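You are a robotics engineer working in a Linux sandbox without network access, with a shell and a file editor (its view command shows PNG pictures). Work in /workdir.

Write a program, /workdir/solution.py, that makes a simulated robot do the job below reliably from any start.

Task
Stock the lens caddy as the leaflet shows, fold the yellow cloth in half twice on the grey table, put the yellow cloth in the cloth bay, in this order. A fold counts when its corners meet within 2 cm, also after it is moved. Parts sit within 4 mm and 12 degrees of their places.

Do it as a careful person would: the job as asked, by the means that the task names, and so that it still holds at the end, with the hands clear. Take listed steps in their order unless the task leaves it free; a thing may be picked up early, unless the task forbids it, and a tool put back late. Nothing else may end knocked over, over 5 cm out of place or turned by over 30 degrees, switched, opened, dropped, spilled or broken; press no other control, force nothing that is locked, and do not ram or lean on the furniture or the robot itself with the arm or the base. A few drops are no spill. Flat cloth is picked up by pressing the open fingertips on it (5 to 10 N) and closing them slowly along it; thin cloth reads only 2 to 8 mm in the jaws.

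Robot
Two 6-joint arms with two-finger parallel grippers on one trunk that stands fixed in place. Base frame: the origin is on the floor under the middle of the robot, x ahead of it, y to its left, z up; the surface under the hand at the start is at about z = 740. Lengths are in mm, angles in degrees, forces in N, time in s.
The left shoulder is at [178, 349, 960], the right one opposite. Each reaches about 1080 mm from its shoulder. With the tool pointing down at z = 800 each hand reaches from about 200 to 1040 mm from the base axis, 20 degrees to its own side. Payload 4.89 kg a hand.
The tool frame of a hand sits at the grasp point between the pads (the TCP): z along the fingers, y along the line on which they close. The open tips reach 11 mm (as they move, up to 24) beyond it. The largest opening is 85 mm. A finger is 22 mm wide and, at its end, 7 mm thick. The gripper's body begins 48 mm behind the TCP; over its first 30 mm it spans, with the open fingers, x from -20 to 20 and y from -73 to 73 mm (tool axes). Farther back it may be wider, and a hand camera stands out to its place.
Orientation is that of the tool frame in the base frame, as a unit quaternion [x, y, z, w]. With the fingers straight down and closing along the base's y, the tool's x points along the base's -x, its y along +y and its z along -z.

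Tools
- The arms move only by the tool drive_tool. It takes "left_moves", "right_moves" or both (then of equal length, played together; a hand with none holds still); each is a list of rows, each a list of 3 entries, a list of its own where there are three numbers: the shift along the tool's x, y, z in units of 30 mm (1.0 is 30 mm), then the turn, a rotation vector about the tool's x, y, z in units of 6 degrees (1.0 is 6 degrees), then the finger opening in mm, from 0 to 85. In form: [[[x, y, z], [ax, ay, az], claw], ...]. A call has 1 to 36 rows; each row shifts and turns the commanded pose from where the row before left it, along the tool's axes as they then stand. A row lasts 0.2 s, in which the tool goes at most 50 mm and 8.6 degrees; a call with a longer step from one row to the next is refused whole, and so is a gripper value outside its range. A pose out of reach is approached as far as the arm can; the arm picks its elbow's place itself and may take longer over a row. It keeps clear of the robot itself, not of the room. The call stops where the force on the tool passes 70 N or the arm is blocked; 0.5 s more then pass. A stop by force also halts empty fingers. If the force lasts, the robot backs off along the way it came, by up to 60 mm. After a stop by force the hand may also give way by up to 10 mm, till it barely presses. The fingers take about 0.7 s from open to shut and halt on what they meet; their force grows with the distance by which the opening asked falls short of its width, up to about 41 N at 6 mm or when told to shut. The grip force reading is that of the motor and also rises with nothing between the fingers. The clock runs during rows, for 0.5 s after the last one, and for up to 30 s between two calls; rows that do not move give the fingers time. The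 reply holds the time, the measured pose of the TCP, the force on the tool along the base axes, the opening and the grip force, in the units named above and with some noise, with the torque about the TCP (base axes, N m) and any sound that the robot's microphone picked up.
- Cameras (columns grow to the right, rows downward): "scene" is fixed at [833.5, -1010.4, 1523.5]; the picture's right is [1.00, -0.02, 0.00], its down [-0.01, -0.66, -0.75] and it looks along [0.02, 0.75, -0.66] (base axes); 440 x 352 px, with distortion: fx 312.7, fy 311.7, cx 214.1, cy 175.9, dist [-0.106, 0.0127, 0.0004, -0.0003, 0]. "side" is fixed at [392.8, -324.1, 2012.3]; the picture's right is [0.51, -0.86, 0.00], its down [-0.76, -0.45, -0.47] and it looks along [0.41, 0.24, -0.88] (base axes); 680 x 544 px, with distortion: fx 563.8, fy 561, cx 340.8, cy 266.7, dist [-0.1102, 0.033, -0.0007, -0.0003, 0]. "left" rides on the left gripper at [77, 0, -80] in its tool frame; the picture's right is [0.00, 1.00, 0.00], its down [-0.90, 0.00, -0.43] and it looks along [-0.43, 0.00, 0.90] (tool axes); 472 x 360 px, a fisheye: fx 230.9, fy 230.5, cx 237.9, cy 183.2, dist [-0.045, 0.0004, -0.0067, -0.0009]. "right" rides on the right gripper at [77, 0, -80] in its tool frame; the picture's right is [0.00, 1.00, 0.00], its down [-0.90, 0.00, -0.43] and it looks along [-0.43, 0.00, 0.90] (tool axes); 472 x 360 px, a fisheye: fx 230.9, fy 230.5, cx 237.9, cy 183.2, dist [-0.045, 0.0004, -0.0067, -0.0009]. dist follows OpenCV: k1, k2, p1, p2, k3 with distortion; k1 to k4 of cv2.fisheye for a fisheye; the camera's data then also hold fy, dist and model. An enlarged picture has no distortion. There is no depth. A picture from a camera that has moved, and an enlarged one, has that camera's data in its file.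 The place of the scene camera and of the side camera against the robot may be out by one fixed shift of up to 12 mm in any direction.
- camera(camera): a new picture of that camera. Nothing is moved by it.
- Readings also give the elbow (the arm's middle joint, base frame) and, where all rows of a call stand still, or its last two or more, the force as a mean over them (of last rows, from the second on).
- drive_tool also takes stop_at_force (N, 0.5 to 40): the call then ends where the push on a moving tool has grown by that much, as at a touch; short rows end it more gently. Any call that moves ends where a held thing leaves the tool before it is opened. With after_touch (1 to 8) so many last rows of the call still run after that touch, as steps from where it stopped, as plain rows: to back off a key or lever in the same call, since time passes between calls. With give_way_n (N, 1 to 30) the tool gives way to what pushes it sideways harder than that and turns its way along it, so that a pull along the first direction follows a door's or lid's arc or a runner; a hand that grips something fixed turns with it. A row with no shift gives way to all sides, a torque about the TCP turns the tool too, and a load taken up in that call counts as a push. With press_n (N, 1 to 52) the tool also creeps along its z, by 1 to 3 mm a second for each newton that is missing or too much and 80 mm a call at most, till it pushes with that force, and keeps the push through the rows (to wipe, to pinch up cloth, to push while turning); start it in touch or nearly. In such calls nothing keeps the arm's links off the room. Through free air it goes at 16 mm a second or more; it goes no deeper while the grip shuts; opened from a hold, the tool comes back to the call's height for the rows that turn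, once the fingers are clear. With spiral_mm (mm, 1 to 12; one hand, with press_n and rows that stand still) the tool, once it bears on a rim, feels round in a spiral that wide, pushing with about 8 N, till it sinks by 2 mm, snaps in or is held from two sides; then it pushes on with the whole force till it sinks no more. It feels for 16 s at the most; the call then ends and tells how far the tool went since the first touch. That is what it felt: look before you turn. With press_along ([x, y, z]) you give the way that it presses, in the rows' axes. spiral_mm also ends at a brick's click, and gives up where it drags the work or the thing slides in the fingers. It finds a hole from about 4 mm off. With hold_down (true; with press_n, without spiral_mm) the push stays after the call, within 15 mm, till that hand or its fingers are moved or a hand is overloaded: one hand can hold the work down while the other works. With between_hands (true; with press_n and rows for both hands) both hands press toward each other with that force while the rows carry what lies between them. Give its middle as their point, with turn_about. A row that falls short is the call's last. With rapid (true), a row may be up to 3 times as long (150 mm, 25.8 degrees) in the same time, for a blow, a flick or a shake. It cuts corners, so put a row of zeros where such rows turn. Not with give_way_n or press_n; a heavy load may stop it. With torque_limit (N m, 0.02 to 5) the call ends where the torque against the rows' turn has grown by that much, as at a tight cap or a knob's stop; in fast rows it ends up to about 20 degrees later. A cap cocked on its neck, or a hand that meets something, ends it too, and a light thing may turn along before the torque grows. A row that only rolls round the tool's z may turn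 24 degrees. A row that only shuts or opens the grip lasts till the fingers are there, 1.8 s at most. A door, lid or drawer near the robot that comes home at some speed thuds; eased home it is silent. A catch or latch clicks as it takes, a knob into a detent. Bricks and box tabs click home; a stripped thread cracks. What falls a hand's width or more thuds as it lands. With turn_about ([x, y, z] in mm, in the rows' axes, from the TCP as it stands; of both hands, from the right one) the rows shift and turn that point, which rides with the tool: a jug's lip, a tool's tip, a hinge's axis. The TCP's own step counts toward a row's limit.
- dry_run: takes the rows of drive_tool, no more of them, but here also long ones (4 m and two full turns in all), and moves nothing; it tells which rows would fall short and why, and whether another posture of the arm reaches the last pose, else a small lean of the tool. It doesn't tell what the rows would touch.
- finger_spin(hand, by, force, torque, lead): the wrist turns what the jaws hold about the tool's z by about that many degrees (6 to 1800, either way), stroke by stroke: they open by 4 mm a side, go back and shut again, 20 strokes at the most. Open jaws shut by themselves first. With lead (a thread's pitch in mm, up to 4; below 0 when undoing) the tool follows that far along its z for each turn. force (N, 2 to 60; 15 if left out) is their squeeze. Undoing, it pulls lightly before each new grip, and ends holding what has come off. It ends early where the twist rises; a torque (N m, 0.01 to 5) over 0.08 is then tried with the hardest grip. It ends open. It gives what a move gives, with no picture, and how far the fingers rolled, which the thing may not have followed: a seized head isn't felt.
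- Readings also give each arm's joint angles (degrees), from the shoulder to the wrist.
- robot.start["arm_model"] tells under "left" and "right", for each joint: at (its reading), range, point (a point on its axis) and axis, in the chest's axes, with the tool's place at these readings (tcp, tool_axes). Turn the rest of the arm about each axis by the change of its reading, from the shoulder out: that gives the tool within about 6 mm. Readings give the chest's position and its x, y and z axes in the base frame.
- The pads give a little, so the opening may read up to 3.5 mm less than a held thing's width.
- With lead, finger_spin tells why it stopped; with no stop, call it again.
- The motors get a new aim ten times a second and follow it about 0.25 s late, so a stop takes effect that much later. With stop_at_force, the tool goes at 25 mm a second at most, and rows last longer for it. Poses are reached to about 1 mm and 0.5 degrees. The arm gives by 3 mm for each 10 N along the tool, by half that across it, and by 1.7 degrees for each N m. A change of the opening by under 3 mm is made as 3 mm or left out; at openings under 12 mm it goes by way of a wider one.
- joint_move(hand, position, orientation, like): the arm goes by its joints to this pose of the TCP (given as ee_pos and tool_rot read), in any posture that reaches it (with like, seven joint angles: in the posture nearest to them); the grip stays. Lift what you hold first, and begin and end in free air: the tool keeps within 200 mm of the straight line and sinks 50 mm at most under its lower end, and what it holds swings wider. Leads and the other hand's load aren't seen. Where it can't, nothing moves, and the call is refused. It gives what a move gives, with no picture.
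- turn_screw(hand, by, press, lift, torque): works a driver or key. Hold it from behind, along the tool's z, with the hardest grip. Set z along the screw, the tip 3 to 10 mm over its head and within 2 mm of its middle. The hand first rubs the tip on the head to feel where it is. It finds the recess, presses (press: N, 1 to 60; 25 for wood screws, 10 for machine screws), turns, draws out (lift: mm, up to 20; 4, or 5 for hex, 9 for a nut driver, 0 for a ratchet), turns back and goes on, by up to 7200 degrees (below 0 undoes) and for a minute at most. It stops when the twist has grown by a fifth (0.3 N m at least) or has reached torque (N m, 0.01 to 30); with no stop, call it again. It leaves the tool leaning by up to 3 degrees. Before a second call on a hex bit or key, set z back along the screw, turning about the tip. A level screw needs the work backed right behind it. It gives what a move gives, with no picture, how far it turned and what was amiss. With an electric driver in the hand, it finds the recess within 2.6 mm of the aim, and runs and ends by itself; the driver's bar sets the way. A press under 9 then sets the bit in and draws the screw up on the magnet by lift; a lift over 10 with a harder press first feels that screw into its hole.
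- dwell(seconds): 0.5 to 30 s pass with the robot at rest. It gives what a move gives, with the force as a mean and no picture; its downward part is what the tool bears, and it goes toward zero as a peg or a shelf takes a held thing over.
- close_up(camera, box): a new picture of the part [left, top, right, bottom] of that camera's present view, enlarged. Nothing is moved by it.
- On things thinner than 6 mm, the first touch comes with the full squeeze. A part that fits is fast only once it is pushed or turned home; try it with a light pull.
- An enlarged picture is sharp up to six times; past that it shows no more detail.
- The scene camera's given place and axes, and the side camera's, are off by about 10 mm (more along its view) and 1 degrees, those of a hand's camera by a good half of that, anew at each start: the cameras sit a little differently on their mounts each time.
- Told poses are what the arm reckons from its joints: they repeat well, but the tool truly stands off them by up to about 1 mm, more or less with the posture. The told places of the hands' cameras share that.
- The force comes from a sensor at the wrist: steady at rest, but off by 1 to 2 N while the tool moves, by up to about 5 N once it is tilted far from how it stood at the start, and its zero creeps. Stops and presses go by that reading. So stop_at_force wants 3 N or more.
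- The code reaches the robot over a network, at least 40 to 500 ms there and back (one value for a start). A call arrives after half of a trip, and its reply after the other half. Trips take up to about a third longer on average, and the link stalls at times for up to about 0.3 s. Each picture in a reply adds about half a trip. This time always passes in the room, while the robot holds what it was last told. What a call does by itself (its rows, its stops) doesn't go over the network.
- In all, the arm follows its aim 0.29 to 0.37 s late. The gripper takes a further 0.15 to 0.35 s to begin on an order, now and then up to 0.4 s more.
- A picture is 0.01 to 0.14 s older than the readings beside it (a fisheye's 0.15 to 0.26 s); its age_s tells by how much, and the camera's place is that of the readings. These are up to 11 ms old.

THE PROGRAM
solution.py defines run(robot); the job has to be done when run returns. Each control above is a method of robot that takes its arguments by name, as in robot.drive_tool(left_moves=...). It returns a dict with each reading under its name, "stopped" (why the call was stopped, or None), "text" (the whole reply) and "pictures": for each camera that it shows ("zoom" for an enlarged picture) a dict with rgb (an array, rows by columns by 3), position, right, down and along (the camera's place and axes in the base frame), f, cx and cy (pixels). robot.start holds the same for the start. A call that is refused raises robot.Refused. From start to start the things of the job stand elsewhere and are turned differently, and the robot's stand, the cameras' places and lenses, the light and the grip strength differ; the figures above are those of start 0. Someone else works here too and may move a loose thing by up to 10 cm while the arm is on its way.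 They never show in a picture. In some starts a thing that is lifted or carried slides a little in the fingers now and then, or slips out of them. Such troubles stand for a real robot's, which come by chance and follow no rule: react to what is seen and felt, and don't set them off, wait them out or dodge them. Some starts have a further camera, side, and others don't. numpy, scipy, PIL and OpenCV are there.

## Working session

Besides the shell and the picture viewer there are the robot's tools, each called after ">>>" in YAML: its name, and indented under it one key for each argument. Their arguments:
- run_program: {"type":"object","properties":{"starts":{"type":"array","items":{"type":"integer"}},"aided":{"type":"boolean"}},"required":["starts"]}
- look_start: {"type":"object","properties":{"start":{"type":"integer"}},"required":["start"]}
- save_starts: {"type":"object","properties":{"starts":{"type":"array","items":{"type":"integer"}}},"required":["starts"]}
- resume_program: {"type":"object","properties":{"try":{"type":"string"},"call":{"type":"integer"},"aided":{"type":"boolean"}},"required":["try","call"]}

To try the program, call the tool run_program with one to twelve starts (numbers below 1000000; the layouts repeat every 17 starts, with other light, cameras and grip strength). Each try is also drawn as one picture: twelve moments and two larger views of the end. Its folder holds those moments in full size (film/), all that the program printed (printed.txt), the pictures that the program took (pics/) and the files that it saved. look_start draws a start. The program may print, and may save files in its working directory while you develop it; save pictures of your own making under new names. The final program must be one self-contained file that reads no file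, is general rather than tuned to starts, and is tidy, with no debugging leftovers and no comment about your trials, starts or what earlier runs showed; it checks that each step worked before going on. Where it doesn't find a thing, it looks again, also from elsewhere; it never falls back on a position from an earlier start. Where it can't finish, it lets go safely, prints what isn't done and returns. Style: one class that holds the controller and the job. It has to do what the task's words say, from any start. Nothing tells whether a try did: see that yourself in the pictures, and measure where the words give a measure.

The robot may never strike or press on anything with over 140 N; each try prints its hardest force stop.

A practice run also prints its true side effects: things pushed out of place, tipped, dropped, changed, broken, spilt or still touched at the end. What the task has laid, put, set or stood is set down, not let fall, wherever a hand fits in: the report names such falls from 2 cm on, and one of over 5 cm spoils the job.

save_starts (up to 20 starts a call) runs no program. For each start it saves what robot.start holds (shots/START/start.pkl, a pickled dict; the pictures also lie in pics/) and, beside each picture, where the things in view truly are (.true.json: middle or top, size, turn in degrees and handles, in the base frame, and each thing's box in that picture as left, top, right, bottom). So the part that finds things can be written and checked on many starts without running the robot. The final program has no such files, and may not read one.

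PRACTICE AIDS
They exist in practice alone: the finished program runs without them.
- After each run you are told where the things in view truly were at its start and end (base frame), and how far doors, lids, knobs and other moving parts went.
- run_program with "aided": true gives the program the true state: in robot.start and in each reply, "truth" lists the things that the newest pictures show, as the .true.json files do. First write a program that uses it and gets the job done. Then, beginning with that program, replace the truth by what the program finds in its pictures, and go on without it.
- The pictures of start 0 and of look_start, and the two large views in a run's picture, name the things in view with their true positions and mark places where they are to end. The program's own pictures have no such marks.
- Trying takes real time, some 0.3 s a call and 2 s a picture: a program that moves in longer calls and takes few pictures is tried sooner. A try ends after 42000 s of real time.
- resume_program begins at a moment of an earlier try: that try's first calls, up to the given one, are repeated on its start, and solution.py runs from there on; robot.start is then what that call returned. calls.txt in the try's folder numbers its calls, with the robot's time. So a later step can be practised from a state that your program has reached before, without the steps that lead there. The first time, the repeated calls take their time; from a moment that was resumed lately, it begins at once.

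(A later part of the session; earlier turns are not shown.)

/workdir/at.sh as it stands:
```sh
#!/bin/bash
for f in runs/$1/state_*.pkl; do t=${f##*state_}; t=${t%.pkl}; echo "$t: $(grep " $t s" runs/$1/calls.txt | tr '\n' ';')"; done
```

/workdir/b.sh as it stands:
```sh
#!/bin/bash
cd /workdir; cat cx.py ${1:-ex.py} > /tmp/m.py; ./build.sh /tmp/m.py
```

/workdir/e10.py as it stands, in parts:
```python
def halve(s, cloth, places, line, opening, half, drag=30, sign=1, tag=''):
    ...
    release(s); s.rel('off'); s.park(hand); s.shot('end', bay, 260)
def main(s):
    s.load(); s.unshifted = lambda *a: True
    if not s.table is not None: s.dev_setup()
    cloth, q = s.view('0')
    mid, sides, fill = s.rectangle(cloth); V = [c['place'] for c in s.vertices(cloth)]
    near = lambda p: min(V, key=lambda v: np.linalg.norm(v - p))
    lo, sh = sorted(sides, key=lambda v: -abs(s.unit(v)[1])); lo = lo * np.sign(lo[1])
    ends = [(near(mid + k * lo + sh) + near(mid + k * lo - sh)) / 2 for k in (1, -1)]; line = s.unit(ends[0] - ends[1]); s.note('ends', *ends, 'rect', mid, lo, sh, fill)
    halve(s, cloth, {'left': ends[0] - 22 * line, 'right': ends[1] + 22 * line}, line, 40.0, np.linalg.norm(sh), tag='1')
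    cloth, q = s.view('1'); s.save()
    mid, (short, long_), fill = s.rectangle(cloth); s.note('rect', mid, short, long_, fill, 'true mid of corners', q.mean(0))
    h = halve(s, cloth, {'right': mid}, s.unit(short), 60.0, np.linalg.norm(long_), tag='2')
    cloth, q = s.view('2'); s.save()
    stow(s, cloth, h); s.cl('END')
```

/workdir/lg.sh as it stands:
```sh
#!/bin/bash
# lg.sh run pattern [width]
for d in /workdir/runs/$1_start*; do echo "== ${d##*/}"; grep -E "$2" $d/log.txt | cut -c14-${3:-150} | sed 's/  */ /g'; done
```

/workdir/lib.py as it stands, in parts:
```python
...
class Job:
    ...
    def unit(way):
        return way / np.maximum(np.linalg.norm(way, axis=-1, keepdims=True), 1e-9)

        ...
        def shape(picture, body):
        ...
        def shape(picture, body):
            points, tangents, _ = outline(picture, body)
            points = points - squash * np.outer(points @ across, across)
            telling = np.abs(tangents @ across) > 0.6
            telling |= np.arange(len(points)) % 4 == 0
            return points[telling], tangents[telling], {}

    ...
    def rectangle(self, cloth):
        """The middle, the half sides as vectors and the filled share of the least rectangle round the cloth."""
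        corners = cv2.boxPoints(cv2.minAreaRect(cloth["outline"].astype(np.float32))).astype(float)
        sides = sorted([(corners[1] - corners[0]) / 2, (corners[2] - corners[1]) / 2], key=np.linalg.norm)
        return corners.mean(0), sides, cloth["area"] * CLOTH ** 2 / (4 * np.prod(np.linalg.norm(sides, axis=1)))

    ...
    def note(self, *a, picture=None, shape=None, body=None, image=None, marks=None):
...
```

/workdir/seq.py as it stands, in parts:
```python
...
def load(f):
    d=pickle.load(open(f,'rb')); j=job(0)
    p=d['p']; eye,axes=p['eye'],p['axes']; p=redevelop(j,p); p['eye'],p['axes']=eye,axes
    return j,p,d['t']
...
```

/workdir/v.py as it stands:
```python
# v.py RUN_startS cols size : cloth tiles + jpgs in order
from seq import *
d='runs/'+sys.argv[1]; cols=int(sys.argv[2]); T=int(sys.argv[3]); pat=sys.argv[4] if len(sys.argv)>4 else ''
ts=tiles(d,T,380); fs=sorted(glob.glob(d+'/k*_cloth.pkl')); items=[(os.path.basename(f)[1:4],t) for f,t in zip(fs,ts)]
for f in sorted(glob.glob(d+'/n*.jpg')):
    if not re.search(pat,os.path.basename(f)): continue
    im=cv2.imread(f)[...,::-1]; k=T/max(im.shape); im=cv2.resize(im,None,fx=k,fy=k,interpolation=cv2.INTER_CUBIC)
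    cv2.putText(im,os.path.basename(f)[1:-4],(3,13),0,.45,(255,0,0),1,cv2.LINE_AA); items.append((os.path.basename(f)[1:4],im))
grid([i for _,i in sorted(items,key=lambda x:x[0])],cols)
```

View /tmp/a.png

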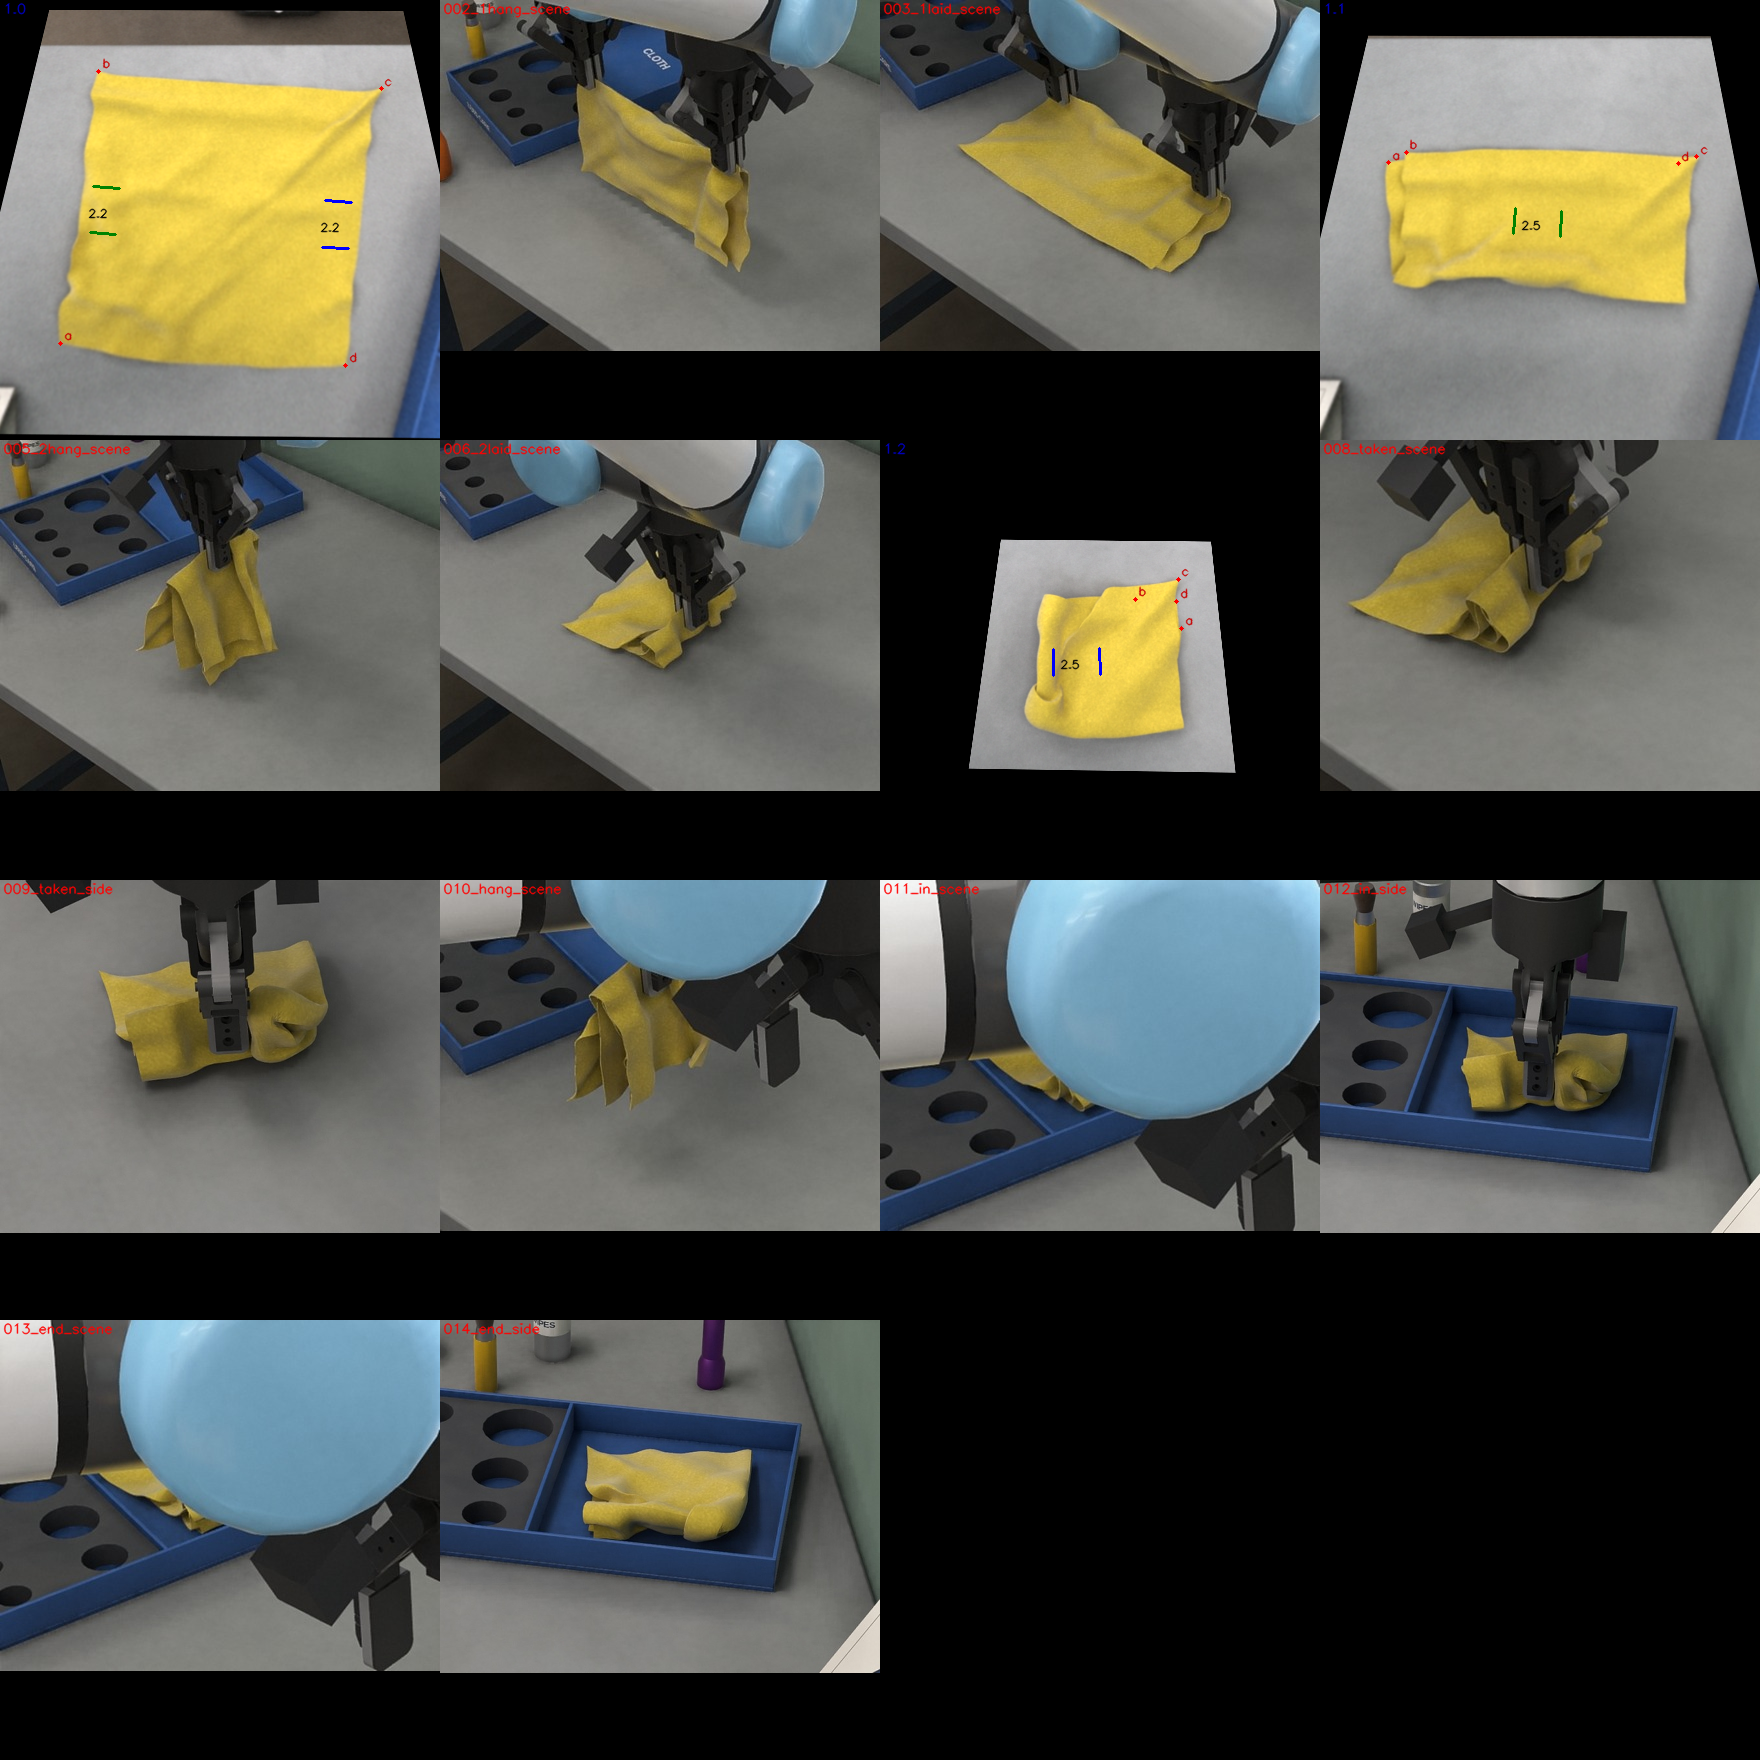

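```bash
cd /workdir
./at.sh 037_start1; python3 - <<'EOF'
s=open('/workdir/e10.py').read()
head=s[:s.index('def main(s):')]
open('/workdir/e11.py','w').write(head+'''def main(s):
    s.load(); s.unshifted = lambda *a: True
    cloth, q = s.view('1')
    mid, (short, long_), fill = s.rectangle(cloth); s.note('rect', mid, short, long_, fill, 'true mid of corners', q.mean(0))
    line = s.unit(short) * np.sign(short @ [-1, 1]); off = (np.linalg.norm(short) - 17) * line
    h = halve(s, cloth, {'left': mid + off, 'right': mid - off}, line, 70.0, np.linalg.norm(long_), tag='2')
    cloth, q = s.view('2'); s.save()
''')
EOF
./b.sh e11.py; python3 seq.py 014 6 0 1 2 4 8 10 2>&1 | tail -3; ./lg.sh 014 'STATE|CL' 160 | head -60
```

```text
371.9: 145 371.9 s dwell;
392.5: 155 392.5 s dwell;
412.7: 165 412.7 s dwell;
427.1: 174 427.1 s dwell;
455.9: 187 455.9 s dwell;
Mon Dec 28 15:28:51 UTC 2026
== 014_start0
c38 CL STATE 0 [[799, -12, 742], [812, -98, 741], [911, -201, 741], [759, -139, 741]] 787.00 0.26 sides [133.0,87.0,143.0,164.0] diag [220.0,67.0]
c55 CL STATE 1 [[732, -297, 748], [752, -104, 743], [705, -11, 742], [754, -63, 742]] 777.00 0.30 sides [235.0,194.0,104.0,71.0] diag [287.0,41.0]
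c76 CL STATE 2 [[805, -281, 756], [840, -60, 741], [938, 3, 743], [940, -90, 741]] 771.00 0.39 sides [234.0,224.0,117.0,93.0] diag [314.0,104.0]
c92 CL STATE 3 [[718, 15, 748], [747, -143, 741], [734, -283, 757], [699, -174, 741]] 768.00 0.34 sides [190.0,161.0,142.0,116.0] diag [299.0,57.0
c108 CL STATE 4 [[688, -97, 741], [708, -93, 744], [733, -261, 761], [674, -83, 741]] 763.00 0.32 sides [20.0,21.0,171.0,189.0] diag [171.0,36.0]
c129 CL STATE 5 [[839, -63, 741], [793, -55, 747], [842, -254, 755], [806, -74, 754]] 762.00 0.33 sides [37.0,47.0,205.0,184.0] diag [192.0,24.0]
c150 CL STATE 6 [[845, 8, 748], [610, -4, 743], [641, -223, 741], [735, -90, 741]] 760.00 0.56 sides [147.0,235.0,221.0,163.0] diag [308.0,152.0]
c171 CL STATE 7 [[841, -3, 747], [636, -6, 740], [644, -225, 741], [772, -115, 741]] 765.00 0.58 sides [132.0,205.0,219.0,169.0] diag [297.0,174.0
== 014_start1
c38 CL STATE 0 [[617, -139, 742], [644, -228, 741], [660, -372, 741], [596, -252, 778]] 779.00 0.21 sides [120.0,93.0,145.0,141.0] diag [237.0,65.
c54 CL STATE 1 [[570, -256, 753], [596, -204, 742], [658, -98, 741], [476, -186, 742]] 776.00 0.37 sides [118.0,59.0,123.0,202.0] diag [181.0,121.
c75 CL STATE 2 [[760, -191, 758], [615, -194, 752], [761, 1, 741], [651, -173, 741]] 773.00 0.42 sides [112.0,145.0,244.0,206.0] diag [193.0,43.0]
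c96 CL STATE 3 [[710, -277, 741], [475, -244, 741], [490, 0, 749], [729, -31, 741]] 753.00 0.89 sides [247.0,237.0,245.0,241.0] diag [354.0,331.0]
c106 CL hang [[570, -256, 781], [568, -259, 780], [608, -12, 762], [629, -18, 791]] 900.00 0.12 sides [245.0,4.0,251.0,36.0] diag [248.0,249.0]
c110 CL laid [[674, -212, 741], [667, -220, 741], [481, -50, 746], [516, -16, 742]] 761.00 0.50 sides [252.0,11.0,252.0,49.0] diag [252.0,254.0]
c117 CL FOLD1 [[673, -212, 741], [666, -220, 741], [481, -50, 746], [516, -16, 742]] 763.00 0.50 sides [251.0,11.0,251.0,49.0] diag [251.0,253.0]
c127 CL hang [[688, -23, 741], [598, -134, 775], [572, -136, 774], [648, -23, 740]] 906.00 0.15 sides [40.0,147.0,26.0,140.0] diag [165.0,127.0]
c131 CL laid [[473, 103, 742], [510, -97, 741], [496, -111, 749], [454, 43, 741]] 774.00 0.37 sides [63.0,203.0,21.0,160.0] diag [215.0,151.0]
c138 CL FOLD2 [[471, 103, 741], [510, -98, 741], [496, -112, 748], [453, 45, 741]] 777.00 0.38 sides [61.0,205.0,21.0,163.0] diag [217.0,154.0]
== 014_start10
c38 CL STATE 0 [[668, -102, 741], [694, -197, 741], [715, -318, 741], [608, -253, 767]] 792.00 0.23 sides [165.0,98.0,123.0,128.0] diag [221.0,106
c54 CL STATE 1 [[702, -61, 741], [695, -112, 741], [740, -335, 741], [710, -252, 741]] 773.00 0.35 sides [191.0,51.0,227.0,88.0] diag [277.0,141.0
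c70 CL STATE 2 [[705, -338, 741], [664, -224, 741], [676, -33, 741], [720, -148, 741]] 767.00 0.35 sides [191.0,121.0,191.0,123.0] diag [306.0,94.
c93 CL STATE 3 [[800, -330, 753], [773, -159, 741], [526, -151, 748], [645, -144, 744]] 760.00 0.53 sides [242.0,174.0,247.0,119.0] diag [327.0,12
c114 CL STATE 4 [[675, -273, 745], [888, -209, 741], [885, -18, 741], [683, -23, 742]] 762.00 0.83 sides [250.0,222.0,191.0,202.0] diag [330.0,277
c124 CL hang [[762, -278, 791], [795, -238, 775], [794, -29, 764], [779, -31, 786]] 900.00 0.13 sides [248.0,54.0,209.0,27.0] diag [252.0,208.0]
c128 CL laid [[548, -180, 744], [585, -144, 741], [707, 11, 741], [721, 2, 745]] 763.00 0.46 sides [251.0,52.0,197.0,17.0] diag [249.0,200.0]
c135 CL FOLD1 [[548, -177, 743], [584, -144, 742], [707, 12, 741], [721, 2, 745]] 757.00 0.48 sides [249.0,49.0,199.0,18.0] diag [247.0,200.0]
c145 CL hang [[628, -99, 776], [665, -137, 741], [708, -109, 741], [652, -79, 782]] 903.00 0.11 sides [32.0,64.0,51.0,76.0] diag [88.0,72.0]
c149 CL laid [[540, -114, 741], [505, -186, 743], [590, -173, 741], [585, -118, 741]] 774.00 0.27 sides [45.0,80.0,86.0,55.0] diag [77.0,105.0]
c156 CL FOLD2 [[538, -111, 741], [501, -181, 746], [591, -173, 741], [585, -117, 741]] 774.00 0.28 sides [47.0,79.0,90.0,56.0] diag [82.0,106.0]
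== 014_start13
c38 CL STATE 0 [[715, -86, 742], [739, -167, 741], [782, -283, 741], [691, -196, 769]] 783.00 0.23 sides [116.0,84.0,124.0,129.0] diag [208.0,63.0
c54 CL STATE 1 [[664, -428, 743], [666, -300, 741], [610, -125, 741], [725, -195, 741]] 784.00 0.40 sides [241.0,128.0,184.0,135.0] diag [308.0,12
c70 CL STATE 2 [[640, -106, 741], [699, -186, 769], [669, -418, 753], [706, -205, 741]] 779.00 0.40 sides [119.0,103.0,234.0,217.0] diag [314.0,35
c86 CL STATE 3 [[646, -112, 741], [711, -207, 767], [669, -420, 746], [712, -218, 741]] 775.00 0.40 sides [125.0,118.0,218.0,207.0] diag [309.0,28
c110 CL STATE 4 [[663, -144, 741], [667, -149, 742], [766, -235, 741], [671, -110, 742]] 779.00 0.25 sides [35.0,6.0,131.0,157.0] diag [137.0,39.0
c131 CL STATE 5 [[841, 92, 741], [698, -29, 742], [851, -86, 758], [795, 43, 750]] 777.00 0.36 sides [68.0,187.0,164.0,141.0] diag [179.0,121.0]
c147 CL STATE 6 [[652, -389, 741], [583, -243, 757], [686, -265, 753], [602, -339, 787]] 787.00 0.25 sides [84.0,162.0,105.0,117.0] diag [129.0,10
c163 CL STATE 7 [[684, -334, 749], [708, -201, 741], [611, -155, 741], [721, -321, 762]] 773.00 0.37 sides [41.0,135.0,107.0,200.0] diag [193.0,12
== 014_start14
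c38 CL STATE 0 [[719, -114, 742], [738, -202, 741], [779, -333, 741], [797, -212, 742]] 782.00 0.31 sides [125.0,90.0,137.0,122.0] diag [227.0,60.
c54 CL STATE 1 [[600, -93, 742], [698, -198, 741], [693, -333, 753], [706, -236, 741]] 778.00 0.35 sides [178.0,144.0,136.0,99.0] diag [258.0,39.0
c75 CL STATE 2 [[602, -67, 741], [761, -257, 741], [621, -366, 743], [673, -259, 752]] 763.00 0.52 sides [205.0,248.0,177.0,119.0] diag [300.0,89.
c96 CL STATE 3 [[909, -164, 741], [800, -364, 741], [587, -265, 743], [705, -73, 740]] 765.00 0.85 sides [223.0,228.0,235.0,225.0] diag [337.0,306
c106 CL hang [[804, -87, 777], [697, -315, 760], [661, -317, 798], [792, -124, 790]] 900.00 0.16 sides [41.0,252.0,52.0,233.0] diag [272.0,215.0]
c110 CL laid [[587, -83, 748], [759, -272, 741], [787, -263, 742], [620, -108, 743]] 759.00 0.50 sides [42.0,256.0,29.0,228.0] diag [269.0,215.0]
c117 CL FOLD1 [[587, -84, 748], [759, -272, 741], [787, -262, 743], [620, -108, 743]] 758.00 0.51 sides [41.0,255.0,30.0,227.0] diag [268.0,215.0]
c127 CL hang [[733, -84, 741], [788, -151, 741], [711, -168, 777], [695, -170, 804]] 908.00 0.15 sides [113.0,87.0,87.0,31.0] diag [94.0,114.0]
c131 CL laid [[542, 11, 745], [636, -70, 754], [601, -122, 746], [622, -136, 741]] 797.00 0.28 sides [167.0,124.0,63.0,26.0] diag [146.0,69.0]
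c138 CL FOLD2 [[533, 19, 747], [632, -69, 751], [599, -128, 745], [622, -140, 741]] 776.00 0.31 sides [182.0,133.0,68.0,26.0] diag [161.0,72.0]
== 014_start16
c38 CL STATE 0 [[628, -82, 741], [621, -166, 741], [731, -279, 741], [585, -177, 741]] 793.00 0.29 sides [104.0,84.0,158.0,178.0] diag [222.0,38.0
c54 CL STATE 1 [[603, -344, 746], [552, -204, 755], [625, -91, 741], [553, -260, 741]] 777.00 0.38 sides [98.0,149.0,135.0,184.0] diag [254.0,58.0
c70 CL STATE 2 [[631, -144, 751], [533, -235, 741], [635, -330, 749], [588, -171, 741]] 769.00 0.40 sides [52.0,134.0,140.0,166.0] diag [186.0,84.
c86 CL STATE 3 [[644, -103, 741], [586, -207, 742], [636, -325, 768], [638, -244, 742]] 771.00 0.35 sides [141.0,119.0,131.0,85.0] diag [224.0,64.
c107 CL STATE 4 [[767, -93, 741], [725, -189, 742], [726, -337, 780], [667, -230, 743]] 781.00 0.56 sides [170.0,105.0,153.0,128.0] diag [250.0,71
c128 CL STATE 5 [[784, -53, 741], [733, -172, 741], [726, -348, 784], [668, -222, 743]] 784.00 0.59 sides [205.0,129.0,181.0,145.0] diag [304.0,82
c149 CL STATE 6 [[771, -65, 741], [744, -140, 748], [719, -366, 767], [665, -214, 743]] 769.00 0.59 sides [183.0,80.0,228.0,163.0] diag [307.0,108
```

View /tmp/a.png

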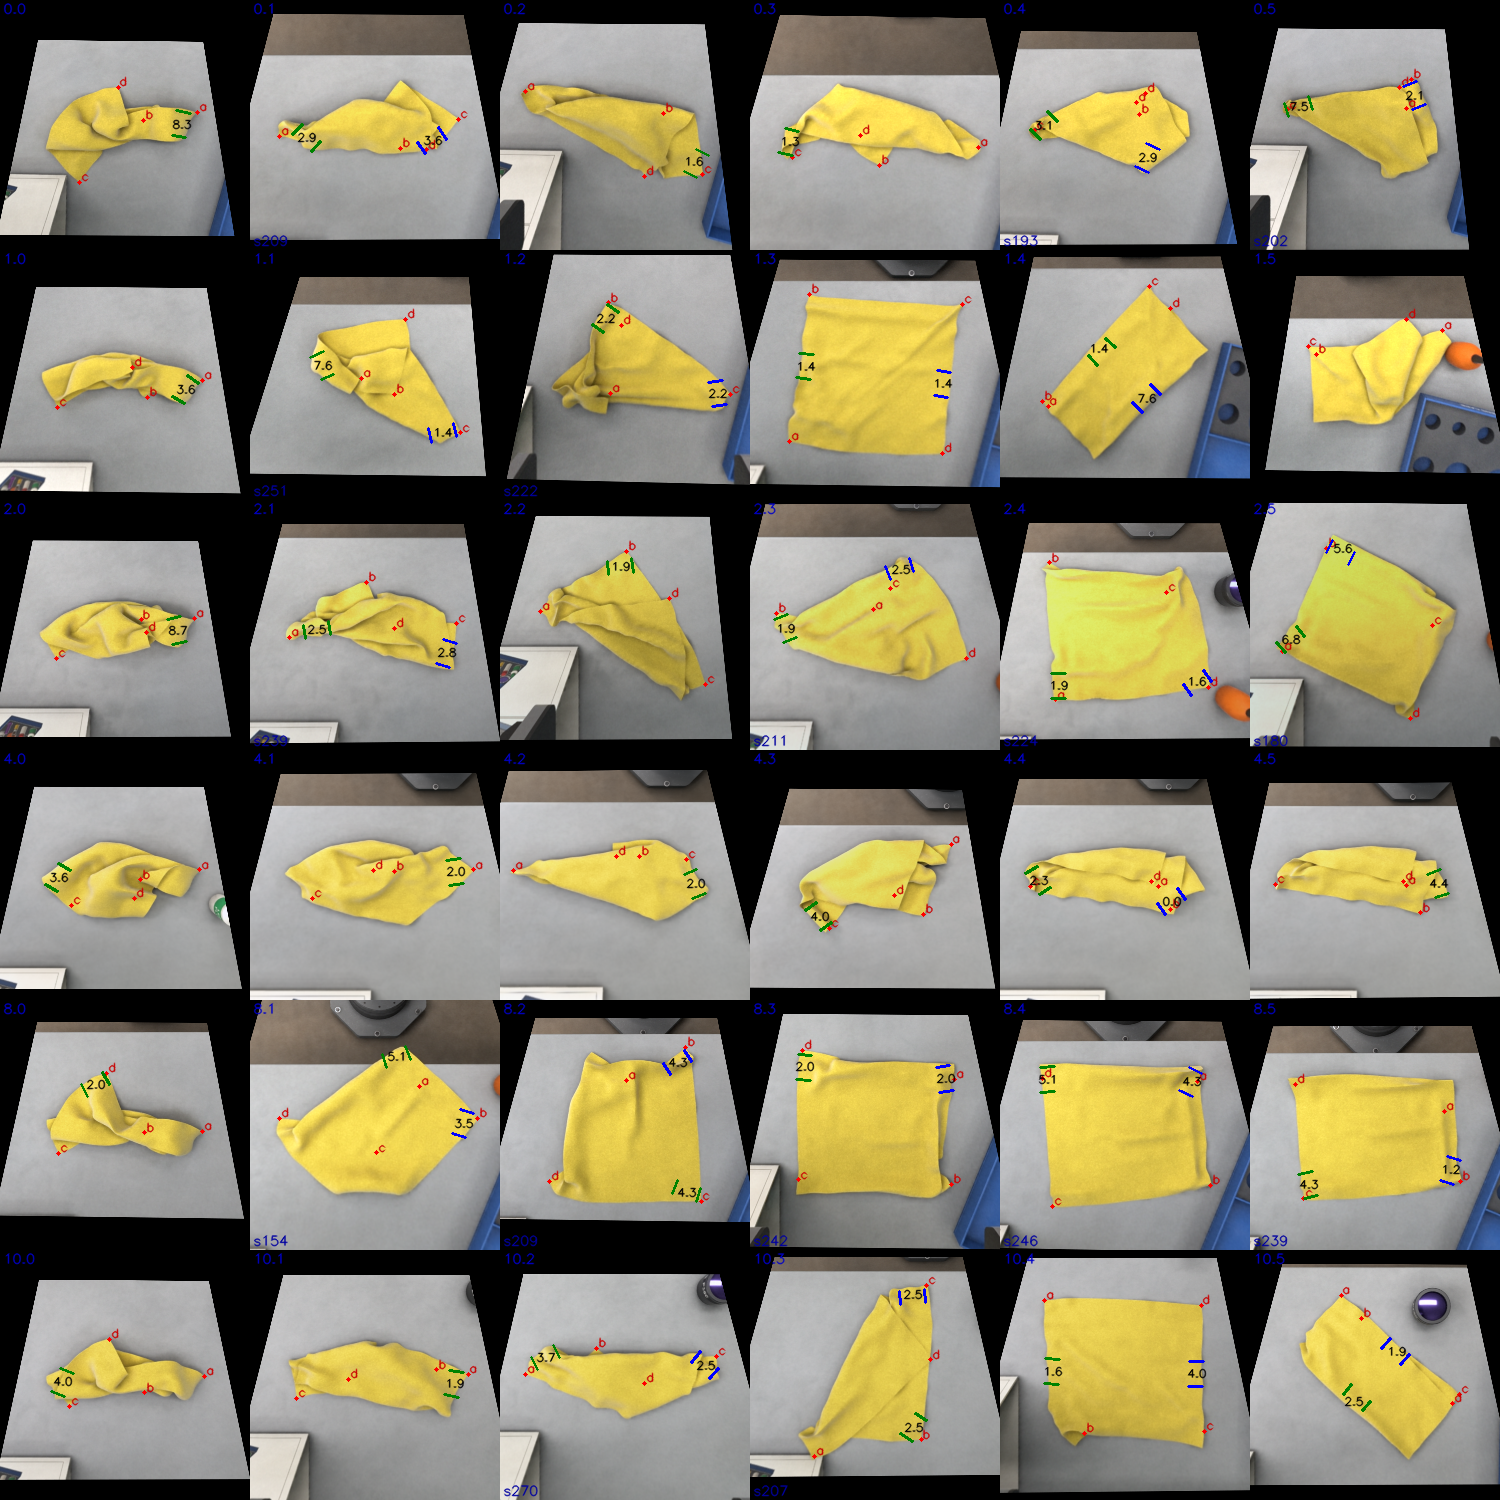

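>>> resume_program:
  try: "037_start1"
  call: 155
  aided: true

```text
start 1: the program ran to its end; ended at 405 s after 6 calls; force stops 0; side effects: none; picture: runs/038_start1/film.png
truly, at the start (base frame, mm): lens caddy middle [747.0, 116.0, 754.0], turned -105.0 degrees; spare lens middle [621.0, 337.0, 761.0], turned -152.0 degrees; air blower middle [508.0, 126.0, 789.0], turned -51.0 degrees; wipes tin middle [744.0, 332.0, 768.0], turned -39.0 degrees; lens fluid bottle middle [516.0, 258.0, 780.0], turned 106.0 degrees; swab tube middle [533.0, 204.0, 778.0], turned -127.0 degrees; lens brush middle [687.0, 280.0, 778.0], turned 57.0 degrees; inspection torch middle [868.0, 274.0, 777.0], turned -145.0 degrees; yellow cloth middle [609.0, -263.0, 754.0], its own corners [[617.0, -139.0, 742.0], [644.0, -228.0, 741.0], [660.0, -372.0, 741.0], [596.0, -252.0, 778.0]], 21% lying open; grey table top [699.0, -155.0, 740.0], turned -90.0 degrees; cloth bay top [813.0, 98.0, 744.0], turned -105.0 degrees
truly, at the end (base frame, mm): lens caddy middle [747.0, 116.0, 754.0], turned -105.0 degrees; spare lens middle [621.0, 337.0, 761.0], turned -152.0 degrees; air blower middle [508.0, 126.0, 789.0], turned -51.0 degrees; wipes tin middle [744.0, 332.0, 768.0], turned -39.0 degrees; lens fluid bottle middle [516.0, 258.0, 780.0], turned 106.0 degrees; swab tube middle [533.0, 204.0, 778.0], turned -127.0 degrees; lens brush middle [687.0, 280.0, 778.0], turned 57.0 degrees; inspection torch middle [868.0, 274.0, 777.0], turned -145.0 degrees; yellow cloth middle [610.0, -144.0, 745.0], its own corners [[560.0, -275.0, 742.0], [551.0, -260.0, 741.0], [555.0, -9.0, 747.0], [561.0, -25.0, 741.0]], 46% lying open; grey table top [699.0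, -155.0, 740.0], turned -90.0 degrees; cloth bay top [813.0, 98.0, 744.0], turned -105.0 degrees; leaflet middle [843.0, -525.0, 873.0], turned -90.0 degrees
```

```bash
cd /workdir; cut -c1-200 runs/038_start1/log.txt | grep -v ' n0'; python3 v.py 038_start1 4 440
```

```text
    0  392.5 c0  cwd /workdir/runs/038_start1 True ['stopped', 'text', 'time_s', 'left_ee_pos', 'left_tool_rot', 'left_force', 'left_mean force', 'left_moment']
    0  392.5 c0  LOADED /workdir/runs/037_start1/state_392.5.pkl
    6  394.3 c3  CL STATE 1 [[560, -275, 742], [551, -260, 741], [555, -9, 747], [561, -25, 741]] 773.00 0.46 sides [250.0,18.0,251.0,18.0] diag [266.0,235.0]
    6  394.3 c3  rect [611.0,-146.1] [63.0,-3.8] [7.9,132.8] 0.90 true mid of corners [556.8,-142.2,742.8]
    6  394.3 c3  poses 32.00 [564.3,-143.3,758.7,-3.4,24.0,0.0] [660.3,-149.0,758.4,-3.4,-32.0,0.0] heading 86.59
   24  404.9 c6  SHORT 240.14 [362.5,-126.0,932.8,-3.6,23.5,0.1] [564.3,-143.3,803.7,-3.4,24.0,0.0] [698.8,-151.7,838.5,-3.4,-31.9,-0.4] [660.3,-149.0,803.4,-3.4,-32.0,0.0] time_s: 404.9
left_ee_pos: [362.5, -126.0, 932.8]
left_tool_rot: [0.031, 0.979, -0.006, 0.204]
left_force: [-1.3, 0.5, 1.2]
left_moment: [-0.04, -0.1, 0.0]
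left_gripper_width: 69.8
left_grip_force: 0.
   24  404.9 c6  UNFINISHED pinch
```

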